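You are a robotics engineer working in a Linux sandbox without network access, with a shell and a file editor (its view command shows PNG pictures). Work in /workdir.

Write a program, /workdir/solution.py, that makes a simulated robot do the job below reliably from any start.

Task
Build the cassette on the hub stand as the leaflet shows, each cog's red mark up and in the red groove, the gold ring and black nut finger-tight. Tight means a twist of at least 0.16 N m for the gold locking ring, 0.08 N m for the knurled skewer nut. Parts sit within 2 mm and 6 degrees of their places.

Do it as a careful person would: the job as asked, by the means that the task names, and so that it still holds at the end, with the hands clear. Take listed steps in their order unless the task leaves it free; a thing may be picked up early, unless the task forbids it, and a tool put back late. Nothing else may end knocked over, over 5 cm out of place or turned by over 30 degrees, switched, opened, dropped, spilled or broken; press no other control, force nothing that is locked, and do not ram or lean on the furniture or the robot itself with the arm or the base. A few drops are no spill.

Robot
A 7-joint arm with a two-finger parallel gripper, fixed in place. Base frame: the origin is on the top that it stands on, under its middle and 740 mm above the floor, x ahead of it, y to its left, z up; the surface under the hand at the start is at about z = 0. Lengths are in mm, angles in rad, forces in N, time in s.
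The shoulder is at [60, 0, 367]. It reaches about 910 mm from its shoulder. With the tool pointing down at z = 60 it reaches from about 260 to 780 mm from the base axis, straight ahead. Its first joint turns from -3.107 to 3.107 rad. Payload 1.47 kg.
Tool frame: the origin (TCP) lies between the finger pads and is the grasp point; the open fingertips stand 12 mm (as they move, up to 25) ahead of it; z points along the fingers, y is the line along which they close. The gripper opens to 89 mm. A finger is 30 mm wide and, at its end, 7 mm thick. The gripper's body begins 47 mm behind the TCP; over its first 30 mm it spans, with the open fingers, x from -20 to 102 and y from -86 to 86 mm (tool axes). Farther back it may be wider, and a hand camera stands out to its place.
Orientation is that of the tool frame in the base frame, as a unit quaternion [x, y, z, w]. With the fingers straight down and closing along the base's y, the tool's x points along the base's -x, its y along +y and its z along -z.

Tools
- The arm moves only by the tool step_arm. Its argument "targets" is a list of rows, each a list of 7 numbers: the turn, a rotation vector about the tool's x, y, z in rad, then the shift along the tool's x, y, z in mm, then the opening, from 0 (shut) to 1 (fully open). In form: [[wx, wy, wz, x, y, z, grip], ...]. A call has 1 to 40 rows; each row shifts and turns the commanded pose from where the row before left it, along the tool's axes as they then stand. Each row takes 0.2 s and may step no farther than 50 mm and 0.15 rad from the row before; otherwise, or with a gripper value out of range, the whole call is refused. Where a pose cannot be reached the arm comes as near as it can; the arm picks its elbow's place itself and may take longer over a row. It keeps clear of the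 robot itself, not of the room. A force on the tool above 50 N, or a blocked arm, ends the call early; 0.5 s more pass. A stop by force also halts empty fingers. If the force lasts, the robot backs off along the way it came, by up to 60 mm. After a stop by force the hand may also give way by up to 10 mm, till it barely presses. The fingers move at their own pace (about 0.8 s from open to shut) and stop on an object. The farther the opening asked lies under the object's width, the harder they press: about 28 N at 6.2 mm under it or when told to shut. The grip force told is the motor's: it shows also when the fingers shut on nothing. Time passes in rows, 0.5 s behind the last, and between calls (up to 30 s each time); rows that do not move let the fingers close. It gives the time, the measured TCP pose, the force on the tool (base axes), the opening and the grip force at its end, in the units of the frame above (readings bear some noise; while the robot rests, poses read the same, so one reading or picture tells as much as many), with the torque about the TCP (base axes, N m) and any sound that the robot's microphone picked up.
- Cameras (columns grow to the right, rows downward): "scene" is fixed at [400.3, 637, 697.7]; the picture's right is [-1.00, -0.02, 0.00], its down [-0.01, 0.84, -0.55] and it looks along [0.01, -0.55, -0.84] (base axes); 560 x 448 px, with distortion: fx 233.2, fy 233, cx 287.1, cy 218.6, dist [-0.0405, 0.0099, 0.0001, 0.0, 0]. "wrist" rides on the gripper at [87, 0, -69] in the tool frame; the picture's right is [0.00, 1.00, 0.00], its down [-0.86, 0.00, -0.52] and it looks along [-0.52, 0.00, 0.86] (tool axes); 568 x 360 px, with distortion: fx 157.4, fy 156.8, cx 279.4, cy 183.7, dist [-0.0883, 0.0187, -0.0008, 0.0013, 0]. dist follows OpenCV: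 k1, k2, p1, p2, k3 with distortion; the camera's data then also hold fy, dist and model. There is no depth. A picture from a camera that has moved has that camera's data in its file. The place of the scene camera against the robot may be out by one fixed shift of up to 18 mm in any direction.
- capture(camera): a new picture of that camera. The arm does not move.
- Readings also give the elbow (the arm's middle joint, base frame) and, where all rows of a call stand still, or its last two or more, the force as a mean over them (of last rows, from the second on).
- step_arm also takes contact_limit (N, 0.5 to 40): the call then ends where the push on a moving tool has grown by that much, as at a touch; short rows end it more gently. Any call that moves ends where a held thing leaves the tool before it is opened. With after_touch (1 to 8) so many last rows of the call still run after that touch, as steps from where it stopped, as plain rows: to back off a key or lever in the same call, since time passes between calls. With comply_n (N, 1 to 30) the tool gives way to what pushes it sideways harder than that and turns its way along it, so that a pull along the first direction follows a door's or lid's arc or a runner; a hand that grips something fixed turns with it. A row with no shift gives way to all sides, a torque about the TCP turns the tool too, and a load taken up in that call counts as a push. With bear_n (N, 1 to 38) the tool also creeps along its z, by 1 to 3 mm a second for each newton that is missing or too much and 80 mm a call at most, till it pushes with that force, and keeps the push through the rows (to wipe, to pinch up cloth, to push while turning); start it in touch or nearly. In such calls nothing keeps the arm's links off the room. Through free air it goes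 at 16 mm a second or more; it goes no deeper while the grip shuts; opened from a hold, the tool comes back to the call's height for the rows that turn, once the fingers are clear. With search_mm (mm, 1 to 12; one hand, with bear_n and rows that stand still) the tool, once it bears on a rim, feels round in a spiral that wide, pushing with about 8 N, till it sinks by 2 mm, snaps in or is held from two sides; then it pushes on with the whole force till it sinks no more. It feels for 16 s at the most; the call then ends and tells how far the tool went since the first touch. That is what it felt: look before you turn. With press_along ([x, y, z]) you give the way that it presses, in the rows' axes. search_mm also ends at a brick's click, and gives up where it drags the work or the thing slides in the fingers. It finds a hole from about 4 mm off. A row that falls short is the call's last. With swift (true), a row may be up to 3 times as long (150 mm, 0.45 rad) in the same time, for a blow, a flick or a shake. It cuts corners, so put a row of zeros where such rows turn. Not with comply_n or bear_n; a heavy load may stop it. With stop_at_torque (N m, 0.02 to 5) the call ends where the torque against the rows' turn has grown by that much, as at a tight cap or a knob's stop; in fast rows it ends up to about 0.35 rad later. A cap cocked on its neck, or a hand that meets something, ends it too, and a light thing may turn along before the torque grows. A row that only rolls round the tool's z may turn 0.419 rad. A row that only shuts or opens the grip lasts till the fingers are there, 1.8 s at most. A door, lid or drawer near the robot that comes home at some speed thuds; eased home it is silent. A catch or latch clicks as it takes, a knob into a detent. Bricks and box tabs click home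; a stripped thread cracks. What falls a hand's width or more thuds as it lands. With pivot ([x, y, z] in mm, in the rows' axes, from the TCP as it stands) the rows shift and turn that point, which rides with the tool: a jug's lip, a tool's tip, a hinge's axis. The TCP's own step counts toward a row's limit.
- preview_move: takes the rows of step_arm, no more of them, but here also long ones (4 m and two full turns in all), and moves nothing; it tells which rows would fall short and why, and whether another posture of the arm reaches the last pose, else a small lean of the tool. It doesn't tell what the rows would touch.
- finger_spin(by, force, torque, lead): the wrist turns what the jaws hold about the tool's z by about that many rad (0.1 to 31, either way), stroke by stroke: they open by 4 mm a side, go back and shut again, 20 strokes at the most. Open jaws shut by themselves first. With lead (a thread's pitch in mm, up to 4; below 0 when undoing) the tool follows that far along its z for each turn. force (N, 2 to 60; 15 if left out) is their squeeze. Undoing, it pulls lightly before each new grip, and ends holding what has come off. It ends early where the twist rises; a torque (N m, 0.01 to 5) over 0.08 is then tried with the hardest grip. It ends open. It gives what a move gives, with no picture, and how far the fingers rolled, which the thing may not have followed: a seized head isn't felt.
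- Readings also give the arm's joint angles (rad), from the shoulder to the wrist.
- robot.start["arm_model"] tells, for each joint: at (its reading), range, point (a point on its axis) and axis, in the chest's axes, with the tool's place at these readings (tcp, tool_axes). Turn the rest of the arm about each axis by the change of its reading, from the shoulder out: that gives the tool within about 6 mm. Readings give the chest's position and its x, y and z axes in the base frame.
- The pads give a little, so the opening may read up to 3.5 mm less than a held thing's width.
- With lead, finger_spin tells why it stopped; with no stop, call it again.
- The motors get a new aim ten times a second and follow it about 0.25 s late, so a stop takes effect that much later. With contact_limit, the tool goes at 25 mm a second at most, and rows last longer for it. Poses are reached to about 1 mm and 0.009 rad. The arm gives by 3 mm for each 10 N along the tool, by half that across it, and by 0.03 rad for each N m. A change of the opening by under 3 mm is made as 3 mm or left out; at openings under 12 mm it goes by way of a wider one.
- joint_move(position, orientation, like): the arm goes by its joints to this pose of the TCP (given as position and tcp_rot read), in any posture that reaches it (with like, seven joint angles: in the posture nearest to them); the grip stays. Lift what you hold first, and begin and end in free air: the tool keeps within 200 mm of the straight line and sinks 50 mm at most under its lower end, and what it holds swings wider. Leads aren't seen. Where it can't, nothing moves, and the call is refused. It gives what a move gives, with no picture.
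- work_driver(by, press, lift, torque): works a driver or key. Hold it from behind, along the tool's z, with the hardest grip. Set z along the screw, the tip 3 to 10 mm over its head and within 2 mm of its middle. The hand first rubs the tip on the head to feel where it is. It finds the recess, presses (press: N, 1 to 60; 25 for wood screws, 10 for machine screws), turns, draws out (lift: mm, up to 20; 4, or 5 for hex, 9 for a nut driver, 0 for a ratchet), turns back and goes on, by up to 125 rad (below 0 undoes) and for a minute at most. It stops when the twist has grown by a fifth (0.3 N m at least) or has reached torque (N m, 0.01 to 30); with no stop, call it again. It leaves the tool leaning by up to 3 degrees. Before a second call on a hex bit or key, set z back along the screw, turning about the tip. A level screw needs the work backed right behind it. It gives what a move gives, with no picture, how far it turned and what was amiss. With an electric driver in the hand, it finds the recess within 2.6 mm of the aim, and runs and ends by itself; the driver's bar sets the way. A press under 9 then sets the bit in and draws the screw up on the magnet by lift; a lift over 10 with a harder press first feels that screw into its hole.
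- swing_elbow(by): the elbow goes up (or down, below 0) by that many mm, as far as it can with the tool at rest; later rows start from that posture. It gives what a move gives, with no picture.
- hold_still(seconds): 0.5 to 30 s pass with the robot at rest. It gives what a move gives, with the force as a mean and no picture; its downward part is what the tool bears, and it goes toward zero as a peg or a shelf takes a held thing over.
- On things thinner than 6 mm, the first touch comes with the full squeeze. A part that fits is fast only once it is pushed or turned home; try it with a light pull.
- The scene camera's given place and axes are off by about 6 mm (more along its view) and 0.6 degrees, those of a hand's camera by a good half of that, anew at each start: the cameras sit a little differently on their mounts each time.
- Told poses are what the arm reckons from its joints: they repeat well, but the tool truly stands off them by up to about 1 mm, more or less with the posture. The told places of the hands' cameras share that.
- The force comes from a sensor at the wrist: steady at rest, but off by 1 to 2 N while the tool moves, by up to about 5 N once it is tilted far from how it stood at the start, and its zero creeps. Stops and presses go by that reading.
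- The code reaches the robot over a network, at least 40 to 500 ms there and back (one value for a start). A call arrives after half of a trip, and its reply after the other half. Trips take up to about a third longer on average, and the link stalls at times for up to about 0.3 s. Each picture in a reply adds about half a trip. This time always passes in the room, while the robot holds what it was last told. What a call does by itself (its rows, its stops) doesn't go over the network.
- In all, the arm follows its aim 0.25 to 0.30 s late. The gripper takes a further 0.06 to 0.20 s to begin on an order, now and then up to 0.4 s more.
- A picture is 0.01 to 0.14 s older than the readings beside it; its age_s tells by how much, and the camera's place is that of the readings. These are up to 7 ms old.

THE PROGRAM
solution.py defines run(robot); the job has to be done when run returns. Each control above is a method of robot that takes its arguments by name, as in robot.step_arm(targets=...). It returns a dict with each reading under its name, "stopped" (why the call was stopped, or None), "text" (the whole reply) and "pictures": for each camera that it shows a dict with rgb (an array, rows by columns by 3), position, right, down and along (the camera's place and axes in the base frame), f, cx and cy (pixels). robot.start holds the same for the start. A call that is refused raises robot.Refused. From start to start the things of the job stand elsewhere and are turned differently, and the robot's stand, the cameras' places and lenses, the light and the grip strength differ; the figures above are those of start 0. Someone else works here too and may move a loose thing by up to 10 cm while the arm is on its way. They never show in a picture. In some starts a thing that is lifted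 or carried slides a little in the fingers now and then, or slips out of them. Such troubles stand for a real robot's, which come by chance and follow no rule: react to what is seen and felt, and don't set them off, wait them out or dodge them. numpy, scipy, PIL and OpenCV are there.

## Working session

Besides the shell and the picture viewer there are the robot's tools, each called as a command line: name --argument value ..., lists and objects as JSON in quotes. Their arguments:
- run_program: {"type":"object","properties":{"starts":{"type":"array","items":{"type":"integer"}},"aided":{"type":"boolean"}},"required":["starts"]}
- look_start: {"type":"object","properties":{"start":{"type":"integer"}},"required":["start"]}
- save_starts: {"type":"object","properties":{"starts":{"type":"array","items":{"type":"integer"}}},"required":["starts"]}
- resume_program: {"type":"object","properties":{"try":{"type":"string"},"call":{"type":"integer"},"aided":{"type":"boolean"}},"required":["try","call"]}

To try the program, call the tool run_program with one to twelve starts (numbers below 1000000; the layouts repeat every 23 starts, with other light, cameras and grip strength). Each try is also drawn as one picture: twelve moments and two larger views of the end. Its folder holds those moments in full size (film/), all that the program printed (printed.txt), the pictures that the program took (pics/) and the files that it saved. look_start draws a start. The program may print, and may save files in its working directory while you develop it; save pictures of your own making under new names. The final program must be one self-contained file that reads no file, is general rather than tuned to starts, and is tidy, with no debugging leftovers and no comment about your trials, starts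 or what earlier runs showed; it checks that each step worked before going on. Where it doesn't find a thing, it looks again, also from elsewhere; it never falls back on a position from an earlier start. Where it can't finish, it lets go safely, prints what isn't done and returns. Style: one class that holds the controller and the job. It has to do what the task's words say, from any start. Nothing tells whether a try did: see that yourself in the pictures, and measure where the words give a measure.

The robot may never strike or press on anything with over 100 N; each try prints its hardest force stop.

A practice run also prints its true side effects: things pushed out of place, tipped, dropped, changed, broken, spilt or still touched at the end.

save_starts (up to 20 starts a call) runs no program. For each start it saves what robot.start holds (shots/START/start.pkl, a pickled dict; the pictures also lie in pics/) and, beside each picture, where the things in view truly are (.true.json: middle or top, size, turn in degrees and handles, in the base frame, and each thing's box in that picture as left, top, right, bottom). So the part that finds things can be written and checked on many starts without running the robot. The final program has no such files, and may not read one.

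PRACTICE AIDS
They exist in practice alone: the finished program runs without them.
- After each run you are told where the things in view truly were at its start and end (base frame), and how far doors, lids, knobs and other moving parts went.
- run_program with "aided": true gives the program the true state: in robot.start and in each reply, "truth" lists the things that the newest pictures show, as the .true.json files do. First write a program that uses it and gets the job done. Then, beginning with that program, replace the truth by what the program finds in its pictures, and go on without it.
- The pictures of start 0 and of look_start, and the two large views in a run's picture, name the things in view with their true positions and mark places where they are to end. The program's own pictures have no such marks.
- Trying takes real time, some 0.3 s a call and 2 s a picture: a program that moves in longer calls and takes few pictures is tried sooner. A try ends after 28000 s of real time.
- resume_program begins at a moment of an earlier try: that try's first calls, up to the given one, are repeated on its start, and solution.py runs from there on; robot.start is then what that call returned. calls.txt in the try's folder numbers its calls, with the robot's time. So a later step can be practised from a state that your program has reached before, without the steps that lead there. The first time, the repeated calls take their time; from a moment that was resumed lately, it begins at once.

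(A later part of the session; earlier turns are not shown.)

```bash
cd /workdir; cat dev/base.py; cat dev/vis.py; cat dev/e1.py; ls runs; ls
```

```text
import numpy as np, cv2, pickle
from scipy.spatial.transform import Rotation as Rot
CAM=np.array([87.,0,-69])
def unit(v):
    v=np.asarray(v,float); return v/np.linalg.norm(v)
def rz(a): return Rot.from_rotvec([0,0,a]).as_matrix()
class Base:
    def __init__(s,robot):
        s.r=robot; s.take(robot.start); s.g=1.0; s.n=0
        T=robot.start.get('truth')
        s.truth=T
    def take(s,o):
        s.o=o; s.p=np.array(o['position'],float); s.R=Rot.from_quat(o['tcp_rot']).as_matrix(); return o
    def board(s):
        T=s.truth
        if isinstance(T,dict):
            print(T.keys()); T=T.get('things') or T.get('scene')
        sp=np.array([t['centre'] for t in T if t['name']=='cog spacer'])
        c=sp.mean(0); d=sp[-1]-sp[0]; a=np.arctan2(d[1],d[0])
        s.B=rz(a); s.c=np.array([c[0],c[1],0])
    def W(s,p): return s.c+s.B@np.array(p,float)
    def rows(s,p,R,step=45,rot=0.14,g=None,p0=None,R0=None):
        p0=s.p if p0 is None else p0; R0=s.R if R0 is None else R0
        w=Rot.from_matrix(R0.T@R).as_rotvec()
        n=max(1,int(np.ceil(max(np.linalg.norm(p-p0)/step,np.linalg.norm(w)/rot))))
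        out=[]; Rk=R0
        for k in range(n):
            out.append(list(w/n)+list(Rk.T@(p-p0)/n)+[s.g if g is None else g])
            Rk=Rk@Rot.from_rotvec(w/n).as_matrix()
        return [[float(x) for x in r] for r in out]
    def go(s,p,R=None,**kw):
        R=s.R if R is None else R
        rk={k:kw.pop(k) for k in ('step','rot') if k in kw}
        rows=s.rows(np.array(p,float),R,**rk)
        for i in range(0,len(rows),40):
            o=s.take(s.r.step_arm(targets=rows[i:i+40],**kw))
            if o['stopped']: break
        if 0: print('go',np.round(p,1),'->',s.p,'err',(s.p-p).round(2),Rot.from_matrix(s.R@R.T).as_rotvec().round(4),'F',o['force'],'stop',o['stopped'],'q',o['joint angles'],list(o.get('pictures',{})))
        return o
    def snap(s,name,cam='wrist'):
        o=s.r.capture(camera=cam); pic=o['pictures'][cam]
        pickle.dump(dict(pic=pic,p=s.p,R=s.R,B=s.B,c=s.c,truth=o.get('truth')),open(f'{name}.pkl','wb'))
        cv2.imwrite(f'{name}.png',pic['rgb'][:,:,::-1])
        return pic
    def tool(s,z,x):
        z=unit(z); x=np.array(x,float); x=unit(x-z*(x@z)); return s.B@np.c_[x,np.cross(z,x),z]
    def look(s,campos,along,up):
        a=unit(along); u=np.array(up,float); u=unit(u-a*(u@a))
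        z=0.856*a-0.517*(-u)*1.0
        x=-0.517*a+0.856*u
        z=0.856*a+0.517*u
        R=s.tool(z,x)
        return s.W(campos)-R@CAM,R
    def fk(s,q):
        m=s.r.start['arm_model']; R=np.eye(3); t=np.zeros(3); ax=[]; pt=[]
        for i in range(7):
            a=unit(m['axis'][i]); c=np.array(m['point'][i],float)
            ax.append(R@a); pt.append(R@c+t)
            Q=Rot.from_rotvec(a*(q[i]-m['at'][i])).as_matrix()
            t=t+R@(c-Q@c); R=R@Q
        C=np.array(s.r.start['chest position'])
        return R@np.array(m['tcp'])+t+C,R@np.array(m['tool_axes']).T,np.array(ax),np.array(pt)+C
    def ik(s,p,R,q0,pull=None):
        q=np.array(q0,float); pull=q.copy() if pull is None else np.array(pull); lim=np.array(s.r.start['arm_model']['range'])
        for it in range(120):
            P,Q,ax,pt=s.fk(q)
            e=np.r_[(p-P)/300,Rot.from_matrix(R@Q.T).as_rotvec()]
            J=np.r_[np.cross(ax,P-pt).T/300,ax.T]
            Ji=J.T@np.linalg.inv(J@J.T+1e-3*np.eye(6))
            dq=Ji@e+(0.2*(np.eye(7)-Ji@J)@(pull-q) if it<100 else 0)
            q=np.clip(q+dq*min(1,0.3/max(1e-9,abs(dq).max())),lim[:,0]+.05,lim[:,1]-.05)
        return q,np.linalg.norm(e)*300
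    def jump(s,p,R,like=None):
        if like is None:
            az=np.arctan2(p[1],p[0]-60); yaw=np.arctan2(R[1,0],R[0,0])
            like=[az,0.1,0,2,0,1,(az-yaw+np.pi)%(2*np.pi)-np.pi]
        q,e=s.ik(p,R,like)
        o=s.take(s.r.joint_move(position=[float(x) for x in p],orientation=[float(x) for x in Rot.from_matrix(R).as_quat()],like=[float(x) for x in q]))
        print('jump',p.round(1),'->',s.p,'q',q.round(2),round(e,1),o['joint angles'],o['stopped'])
        return o
import numpy as np, cv2, pickle
def K(p): return np.array([[p['f'],0,p['cx']],[0,p['fy'],p['cy']],[0,0,1.]])
def Rc(p): return np.array([p['right'],p['down'],p['along']],float)
def proj(p,X):
    X=np.asarray(X,float); q=(X-p['position'])@Rc(p).T
    x=q[...,0]/q[...,2]; y=q[...,1]/q[...,2]; k1,k2,p1,p2,k3=p['dist']; r=x*x+y*y
    d=1+k1*r+k2*r*r+k3*r**3
    return np.stack([p['f']*(x*d+2*p1*x*y+p2*(r+2*x*x))+p['cx'],p['fy']*(y*d+p1*(r+2*y*y)+2*p2*x*y)+p['cy']],-1)
def ray(p,uv):
    u=cv2.undistortPointsIter(np.array(uv,float).reshape(-1,1,2),K(p),np.array(p['dist'],float),None,None,(3,50,1e-9)).reshape(-1,2)
    d=np.c_[u,np.ones(len(u))]@Rc(p); return d/np.linalg.norm(d,axis=1)[:,None]
def onz(p,uv,z):
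    d=ray(p,uv); return p['position']+d*((z-p['position'][2])/d[:,2])[:,None]
def tri(obs):
    A=np.zeros((3,3));b=np.zeros(3)
    for p,uv in obs:
        d=ray(p,uv)[0]; M=np.eye(3)-np.outer(d,d); A+=M; b+=M@p['position']
    return np.linalg.solve(A,b)
def load(f): return pickle.load(open(f,'rb'))
def rect(p,o,ex,ey,w,h,res):
    u=(np.arange(int(w*res))+.5)/res-w/2; v=(np.arange(int(h*res))+.5)/res-h/2
    X=np.array(o,float)+u[None,:,None]*np.array(ex,float)+v[:,None,None]*np.array(ey,float)
    m=proj(p,X).astype(np.float32)
    return cv2.remap(p['rgb'],m[...,0],m[...,1],cv2.INTER_CUBIC)
def save(f,im): cv2.imwrite(f,im[:,:,::-1] if im.ndim==3 else im)
from scipy.spatial.transform import Rotation as Rot
from scipy.optimize import least_squares
from scipy.ndimage import map_coordinates, gaussian_filter1d
MP=np.array([88.1,-0.85,-69.4]); MR=Rot.from_rotvec([-0.4258,-0.4256,1.5285]).as_matrix()
def rz(a): return Rot.from_rotvec([0,0,a]).as_matrix()
def fix(p,h):
    q=dict(p); A=Rc(p).T; q['position']=p['position']+A@h[:3]; A=A@Rot.from_rotvec(h[3:6]).as_matrix()
    q['right'],q['down'],q['along']=A.T; return q
def samp(im,p,X):
    m=proj(p,X); return map_coordinates(im,[m[...,1],m[...,0]],order=1,mode='nearest')
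def free(p,X):
    m=proj(p,X); u,v=m[...,0],m[...,1]; d=(X-p['position'])@p['along']
    return (d>20)&(u>6)&(u<562)&(v>6)&(v<282)&((v<204)|(abs(u-281)<52))
def up(im): return im
def circle(p,im,C,r,sign,reach):
    a=np.arange(60)*np.pi/30; e=np.c_[np.cos(a),np.sin(a),0*a]
    if not free(p,C+e*(r+2)).all(): return None
    px=np.linalg.norm(C-p['position'])/157
    C=C.copy()
    if reach>1.5:
        g=np.arange(-reach,reach+.1,.75); O=np.stack(np.meshgrid(g,g,[0.]),-1).reshape(-1,1,3)
        s=(sign*(samp(im,p,C+O+e*(r-px))-samp(im,p,C+O+e*(r+px)))).mean(1); C=C+O[s.argmax(),0]
    for it in range(2):
        t=np.linspace(-2.5*px,2.5*px,41)
        pr=samp(im,p,C+e[:,None]*(r+t)[None,:,None]); g=-sign*gaussian_filter1d(pr,5,axis=1,order=1,mode='nearest')
        g=np.maximum(g-.6*g.max(1,keepdims=True),0); w=g.sum(1); d=(g*t).sum(1)/(w+1e-9)
        A=np.c_[e[:,:2],np.ones(60)]; W=np.minimum(w/np.median(w),1)
        for k in range(4):
            x=np.linalg.lstsq(A*W[:,None],d*W,rcond=None)[0]; W=np.minimum(w/np.median(w),1)/np.sqrt(1+((A@x-d)/(.25*px))**2)
        C[:2]+=x[:2]
    return C,r+x[2]
def dots(p,im,C,r,B,reach):
    a=np.arange(16)*np.pi/8; e=np.c_[np.cos(a),np.sin(a),0*a]@B.T; P=C+e*r
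    cam=p['position']; ok=free(p,P)
    for z in (122,135,148,161):
        Q=P+(cam-P)*((z-P[:,2])/(cam[2]-P[:,2]))[:,None]; ok&=np.linalg.norm((Q-C)[:,:2],axis=1)>22
    P=P[ok]; idx=np.nonzero(ok)[0]
    if len(P)<4: return []
    L=cv2.GaussianBlur(im,(0,0),.7)-cv2.GaussianBlur(im,(0,0),1.6)
    g=np.arange(-reach,reach+.1,.4); O=np.stack(np.meshgrid(g,g,[0.]),-1).reshape(-1,1,3)
    P=P+O[np.minimum(samp(L,p,P+O),.15).mean(1).argmax(),0]
    g=np.arange(-1.5,1.51,.15); O=np.stack(np.meshgrid(g,g,[0.]),-1).reshape(-1,1,3)
    v=samp(L,p,P+O); w=np.maximum(v-.6*v.max(0),0); 
    return [(i,X) for i,X,m in zip(idx,P+(w[...,None]*O).sum(0)/(w.sum(0)[:,None]+1e-9),v.max(0)) if m>.02]
def edge(p,im,X,n,reach):
    t=np.linspace(-reach,reach,61); pr=samp(im,p,X[:,None]+t[None,:,None]*n); g=-gaussian_filter1d(pr,61*.4/reach,axis=1,order=1,mode='nearest')
    g=np.maximum(g-.6*g.max(1,keepdims=True),0); return X+((g*t).sum(1)/(g.sum(1)+1e-9))[:,None]*n
def measure(p,c,B,G,reach):
    rgb=p['rgb'].astype(np.float32); lum=np.log(rgb.mean(2)+20); out=[]
    for k in range(7):
        C=c+B@[78*(k-3),0,G['zs']]; d=C-p['position']
        if -d[2]/np.linalg.norm(d)<.7: continue
        m=circle(p,np.log(rgb[...,0]+40),C,15.7,1,reach)
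        if m: out.append(('s',k,proj(p,m[0]),m[1]))
    if p['position'][2]>200 :
        for i,X in dots(p,lum,c+B@[G['hx'],G['hy'],G['zd']],G['rd'],B,reach): out.append(('d',i,proj(p,X),0))
    return out
def point(kind,k,G):
    if kind=='s': return np.array([78*(k-3),0,G['zs']])
    a=k*np.pi/8+G['ad']; return np.array([G['hx']+G['rd']*np.cos(a),G['hy']+G['rd']*np.sin(a),G['zd']])

np.set_printoptions(suppress=True)
G=dict(zs=24.,hx=0.,hy=191.9,zd=118.,rd=26.3,ad=0.)
def adjust(pics,c,B):
    x=np.r_[np.zeros(6),c[:2],np.arctan2(B[1,0],B[0,0])]
    for reach in (7,3,1.5):
        obs=[(p,measure(fix(p,x),np.r_[x[6:8],0],rz(x[8]),G,reach)) for p in pics]
        def res(x):
            return np.concatenate([(proj(fix(p,x),np.array([point(a,k,G) for a,k,_,_ in m])@rz(x[8]).T+np.r_[x[6:8],0])-np.array([u for _,_,u,_ in m])).ravel() for p,m in obs if m])
        x=least_squares(res,x,loss='soft_l1',f_scale=.3,x_scale='jac').x
    print('cal',x.round(4).tolist(),np.median(abs(res(x))))
    return x
class Dev(Base):
    def D(s,deg): a=np.radians(deg); return s.tool([0,0,-1],[np.cos(a),np.sin(a),0])
    def cap(s): return s.r.capture(camera='wrist')['pictures']['wrist']
    def calib(s):
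        s.board(); s.jump(s.W([0,150,240]),s.D(-90)); pics=[s.cap()]
        for p,a in [((0,190,215),-30),((0,190,215),30),((0,190,215),90),((0,20,110),90),((0,40,110),0),((0,70,110),-90)]:
            if p[2]<200 and s.p[2]>200: s.go(s.W([0,60,215]))
            s.go(s.W(p),s.D(a)); pics.append(s.cap())
        s.h=adjust(pics,s.c,s.B); s.c=np.r_[s.h[6:8],0]; s.B=rz(s.h[8]); s.store()
    def store(s): pickle.dump((s.h,s.c,s.B,s.r.start['arm_model']),open('state.pkl','wb'))
    def restore(s,f):
        s.h,s.c,s.B,m=pickle.load(open(f,'rb')); s.r.start['arm_model']=m; s.g=min(1,s.o['finger_gap']/88.9)
    def L(s,p=None): return ((s.p if p is None else p)-s.c)@s.B
    def show(s,tag=''):
        o=s.o; print(tag,'t',o['time'],'L',s.L().round(2),'F',(np.array(o['force'])@s.B).round(1),'T',(np.array(o['wrist_torque'])@s.B).round(2),'gap',o['finger_gap'],o['grasp_force'],[l[:150].replace('the force on the tool changed by as much as was asked; the commanded pose now lies on the row','') for l in o['text'].split('\n') if l.split(':')[0] not in ('time','position','tcp_rot','force','wrist_torque','finger_gap','grasp_force','joint angles','elbow','chest position','chest axes',"joints allow a turn about the tool's z of")])
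    def step(s,rows,tag=None,**kw):
        o=s.take(s.r.step_arm(targets=[[float(x) for x in r] for r in rows],**kw))
        if tag is not None: s.show(tag)
        return o
    def grip(s,mm,tag='grip'):
        s.g=float(np.clip(mm/88.9,0,1)); return s.step([[0]*6+[s.g]],tag)
    def fine(s,p,R,n=3):
        s.go(p,R)
        for k in range(n):
            if np.linalg.norm(s.p-p)<.2 and np.linalg.norm(Rot.from_matrix(s.R@R.T).as_rotvec())<.003: break
            s.go(p,R)
        print('fine',k,(s.p-p).round(2),Rot.from_matrix(s.R@R.T).as_rotvec().round(4))
    def snap(s,name,cam='wrist'):
        o=s.r.capture(camera=cam); pic=o['pictures'][cam]
        if cam=='wrist' and hasattr(s,'h'): pic=fix(pic,s.h)
        pickle.dump(dict(pic=pic,p=s.p,R=s.R,B=s.B,c=s.c,truth=o.get('truth')),open(f'{name}.pkl','wb'))
        cv2.imwrite(f'{name}.png',pic['rgb'][:,:,::-1]); s.tr=o.get('truth')
        return pic

    def touch(s,d,lim=3,tag='touch',st=2.):
        v=s.R.T@np.array(d,float); n=int(np.ceil(np.linalg.norm(v)/st))
        return s.step([[0,0,0,*(v/n),s.g]]*n,tag,contact_limit=lim)
    def hold(s,tag='hold'):
        s.take(s.r.hold_still(seconds=.6)); s.show(tag)
    def tru(s,name):
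        for t in s.tr or []:
            if name in t['name']: print('  truth',t['name'],s.L(np.array(t['centre'])).round(1),round(t['yaw']-np.degrees(s.h[8]),1),t['tilt'],t['foot_top_z'])
def run(robot):
    s=Dev(robot); s.restore('/workdir/tmp/st10.pkl'); s.g=0
    def O(ps,th): return s.D(ps)@Rot.from_rotvec([-np.radians(th),0,0]).as_matrix()
    R=O(-175,90); off=np.array([0.5,0,50.])
    H=s.W([0,191.9,0])
    def cen(): return (s.p+s.R@off-H)@s.B
    def to(z): s.go(H+[0,0,z]-R@off,R)
    to(230); to(178)
    for z,angs,n in ((178,range(0,360,10),18),(163,range(0,360,30),13)):
      for a in angs:
        to(z); d=R.T@s.B@[np.cos(np.radians(a)),np.sin(np.radians(a)),0]
        f0=np.array(s.o['force'])
        s.step([[0,0,0,*d,0]]*n+[[0,0,0,*d,0],[0]*7,[0]*7],contact_limit=1.5,after_touch=3)
        c=cen(); print(z,a,c.round(1),round(np.hypot(*c[:2]),2),((np.array(s.o.get('mean force',s.o['force']))-f0)@s.B).round(1),bool(s.o['stopped']))
    to(163); s.snap('p0'); s.tru('thirty')
002_start1
004_start1
005_start1
006_start1
007_start4
008_start4
009_start1
009_start10
009_start7
010_start10
011_start10
012_start10
013_start10
014_start10
015_start10
016_start10
017_start10
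dev
pics
runs
shots
solution.py
start0
tmp
```

```bash
cd /workdir; cat runs/017_start10/printed.txt; ls runs/017_start10 runs/017_start10/*/ | head -80; cat shots/10/*.true.json | head -150
```

```text
178 0 [ 14.1  -0.1 178.2] 14.06 [-2.8 -0.5  0.3] False
178 10 [ 13.7   2.1 178.2] 13.86 [-2.5 -0.5  0.9] False
178 20 [ 14.4   5.9 178.1] 15.55 [-2.9  0.2 -0.4] False
178 30 [ 14.    7.4 178.1] 15.82 [-2.3 -0.5  0.2] False
178 40 [ 11.    8.9 177.6] 14.12 [-2.1 -1.7  0.5] False
178 50 [  9.1  10.8 178.4] 14.08 [-2.1 -1.5 -0.6] False
178 60 [  7.9  12.  178. ] 14.35 [-1.7 -1.7  0.4] False
178 70 [  4.9  13.8 178.3] 14.66 [ 0.2 -1.9 -0.4] False
178 80 [  2.4  13.8 177.6] 14.05 [ 0.  -2.   0.3] False
178 90 [  0.4  13.9 178.3] 13.95 [-0.  -2.   0.1] False
178 100 [ -2.   13.8 177.9] 13.95 [ 0.5 -2.  -0.8] False
178 110 [ -5.5  13.6 178.2] 14.64 [ 1.  -1.3 -0.6] False
178 120 [ -6.4  12.5 177.8] 14.1 [ 1.1 -1.8 -0.4] False
178 130 [ -9.8  10.3 177.7] 14.24 [ 0.7 -1.8 -0.2] False
178 140 [-11.2   9.3 178.6] 14.55 [ 1.3 -2.1  1.2] False
178 150 [-13.2   8.6 178.1] 15.72 [ 1.2 -1.2 -0.3] False
178 160 [-13.3   5.  177.7] 14.23 [ 2.3 -1.7  0.6] False
178 170 [-14.   3. 178.] 14.29 [ 2.9 -1.1 -1. ] False
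178 180 [-14.7   0.3 178.4] 14.72 [ 2.7 -0.2 -0.2] False
178 190 [-14.3  -2.8 177.6] 14.54 [ 2.4 -0.2  0.3] False
178 200 [-15.9  -5.6 178.5] 16.89 [2.3 0.  0.4] False
178 210 [-14.3  -7.4 177.8] 16.08 [ 2.5  0.8 -0.2] False
178 220 [-12.2 -11.5 177.7] 16.72 [1.8 0.7 0.3] False
178 230 [-11.3 -13.4 178.1] 17.55 [ 0.4  0.3 -0.3] False
178 240 [-10.4 -15.6 177.5] 18.79 [-0.1  0.8  0.8] True
178 250 [ -5.8 -17.2 177.7] 18.13 [0.6 1.1 0.4] True
178 260 [ -4.  -17.8 177.6] 18.2 [-0.2  0.2 -0.1] False
178 270 [ -0.3 -18.9 178.4] 18.86 [-0.2  0.2 -0.2] False
178 280 [  3.6 -17.8 178.1] 18.13 [-0.2  1.5  0.1] False
178 290 [  6.8 -16.8 178.3] 18.13 [ 0.2 -0.4 -0.4] False
178 300 [  9.  -16.3 177.9] 18.65 [ 0.3 -0.2  0.2] False
178 310 [ 11.3 -12.8 178.3] 17.07 [-1.   0.2  0. ] False
178 320 [ 12.8 -10.6 177.8] 16.65 [-0.2  0.3  0.2] False
178 330 [ 14.7  -8.9 177.6] 17.2 [-0.4  0.1 -0.2] False
178 340 [ 14.3  -4.9 178.4] 15.13 [-2.5 -0.3 -0.3] False
178 350 [ 14.1  -3.  177.7] 14.39 [-2.4 -0.8  0.8] False
163 0 [  2.2  -0.1 164.2] 2.17 [-0.7 -0.7  2.9] False
163 30 [  1.3   0.3 163.9] 1.35 [-1.4 -0.   0.4] False
163 60 [  1.3   0.8 164.1] 1.52 [-2.3 -1.8  0.3] False
163 90 [  1.1   1.6 164.2] 1.95 [-2.1 -0.2 -5.7] False
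163 120 [ -0.4   1.1 164.1] 1.13 [ 1.8 -0.9  0.7] False
163 150 [ -2.1   1.8 164.1] 2.78 [ 0.3 -0.2  0.3] False
163 180 [ -2.8   2.  164.2] 3.45 [ 3.1 -0.8 -6.6] False
163 210 [ -0.7   0.2 164.3] 0.73 [ 0.4 -0.2 -0.4] False
163 240 [ -0.1  -0.1 163.9] 0.12 [ 0.2  0.4 -0. ] False
163 270 [ -0.1  -0.2 164. ] 0.27 [-0.6  0.1  0.3] False
163 300 [ -0.   -1.  164.2] 0.96 [ 2.8  1.6 -8.6] False
163 330 [  2.3  -1.6 164. ] 2.8 [0.7 1.  0. ] False
  truth thirty two tooth cog [  1.7 195.5 164. ] -1.1 1 [162.0, 166.0]
runs/017_start10:
calls.txt
film
film.png
p0.pkl
p0.png
pics
printed.txt
solution.py

runs/017_start10/film/:
00_54s.png
01_70s.png
02_92s.png
03_103s.png
04_116s.png
05_144s.png
06_166s.png
07_201s.png
08_225s.png
09_255s.png
10_306s.png
11_335s.png

runs/017_start10/pics/:
085_wrist.json
085_wrist.png
206_wrist.json
206_wrist.pngcat: 'shots/10/*.true.json': No such file or directory
```

```bash
cd /workdir; ls -R shots/10; cat shots/10/pics/*scene*.true.json | head -c 6000; sed -n 1,400p runs/017_start10/calls.txt | cut -c1-200 | tail -30
```

```text
shots/10:
pics
start.pkl

shots/10/pics:
000_scene.json
000_scene.png
000_scene.true.json
000_wrist.json
000_wrist.png
000_wrist.true.json
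{"time_s": 0.0, "things": [{"name": "cog spacer", "centre": [328.0, -63.0, 24.0], "size": [41.0, 41.0, 3.0], "yaw": 3.0, "tilt": 0, "foot_top_z": [22.0, 25.0], "box": [284, 313, 297, 325]}, {"name": "thirty two tooth cog", "centre": [753.0, 213.0, 78.0], "size": [133.0, 133.0, 2.0], "yaw": -177.0, "tilt": 90, "foot_top_z": [6.0, 150.0], "box": [396, 242, 434, 270]}, {"name": "cog spacer", "centre": [406.0, -59.0, 24.0], "size": [41.0, 41.0, 3.0], "yaw": 3.0, "tilt": 0, "foot_top_z": [22.0, 25.0], "box": [309, 315, 323, 326]}, {"name": "twenty eight tooth cog", "centre": [343.0, 190.0, 70.0], "size": [117.0, 117.0, 2.0], "yaw": -177.0, "tilt": 90, "foot_top_z": [7.0, 133.0], "box": [286, 243, 318, 265]}, {"name": "cog spacer", "centre": [484.0, -54.0, 24.0], "size": [41.0, 41.0, 3.0], "yaw": 3.0, "tilt": 0, "foot_top_z": [22.0, 25.0], "box": [335, 315, 349, 327]}, {"name": "twenty four tooth cog", "centre": [755.0, 166.0, 62.0], "size": [101.0, 101.0, 2.0], "yaw": -177.0, "tilt": 90, "foot_top_z": [8.0, 117.0], "box": [403, 259, 434, 278]}, {"name": "cog spacer", "centre": [562.0, -50.0, 24.0], "size": [41.0, 41.0, 3.0], "yaw": 3.0, "tilt": 0, "foot_top_z": [22.0, 25.0], "box": [361, 317, 376, 329]}, {"name": "twenty one tooth cog", "centre": [346.0, 143.0, 56.0], "size": [89.0, 89.0, 2.0], "yaw": -177.0, "tilt": 90, "foot_top_z": [8.0, 104.0], "box": [289, 257, 314, 273]}, {"name": "cog spacer", "centre": [640.0, -46.0, 24.0], "size": [41.0, 41.0, 3.0], "yaw": 3.0, "tilt": 0, "foot_top_z": [22.0, 25.0], "box": [388, 317, 402, 329]}, {"name": "eighteen tooth cog", "centre": [348.0, 96.0, 50.0], "size": [77.0, 77.0, 2.0], "yaw": -177.0, "tilt": 90, "foot_top_z": [9.0, 92.0], "box": [290, 269, 312, 283]}, {"name": "cog spacer", "centre": [717.0, -41.0, 24.0], "size": [41.0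, 41.0, 3.0], "yaw": 3.0, "tilt": 0, "foot_top_z": [22.0, 25.0], "box": [414, 319, 429, 331]}, {"name": "sixteen tooth cog", "centre": [758.0, 119.0, 46.0], "size": [68.0, 68.0, 2.0], "yaw": -177.0, "tilt": 90, "foot_top_z": [9.0, 83.0], "box": [411, 275, 433, 288]}, {"name": "cog spacer", "centre": [795.0, -37.0, 24.0], "size": [41.0, 41.0, 3.0], "yaw": 3.0, "tilt": 0, "foot_top_z": [22.0, 25.0], "box": [441, 320, 456, 332]}, {"name": "fourteen tooth cog", "centre": [757.0, 41.0, 21.0], "size": [60.0, 60.0, 2.0], "yaw": -22.0, "tilt": 0, "foot_top_z": [20.0, 22.0], "box": [417, 298, 437, 313]}, {"name": "twelve tooth cog", "centre": [358.0, 19.0, 22.0], "size": [52.0, 52.0, 5.0], "yaw": 43.0, "tilt": 0, "foot_top_z": [20.0, 25.0], "box": [294, 293, 310, 306]}, {"name": "gold locking ring", "centre": [463.0, 15.0, 25.0], "size": [39.0, 39.0, 10.0], "yaw": 3.0, "tilt": 0, "foot_top_z": [20.0, 30.0], "box": [328, 298, 341, 308]}]}140 285.6 s step_arm
141 290.7 s step_arm
142 291.6 s step_arm
143 296.4 s step_arm
144 297.3 s step_arm
145 299.4 s step_arm
146 300.2 s step_arm
147 302.4 s step_arm
148 303.3 s step_arm
149 305.6 s step_arm
150 306.4 s step_arm
151 308.5 s step_arm
152 309.4 s step_arm
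153 311.5 s step_arm
154 312.3 s step_arm
155 315.2 s step_arm
156 316.0 s step_arm
157 318.3 s step_arm
158 319.1 s step_arm
159 321.4 s step_arm
160 322.2 s step_arm
161 324.4 s step_arm
162 325.2 s step_arm
163 327.6 s step_arm
164 328.5 s step_arm
165 330.7 s step_arm
166 331.5 s step_arm
167 334.0 s step_arm
168 334.8 s step_arm
169 334.8 s capture
```

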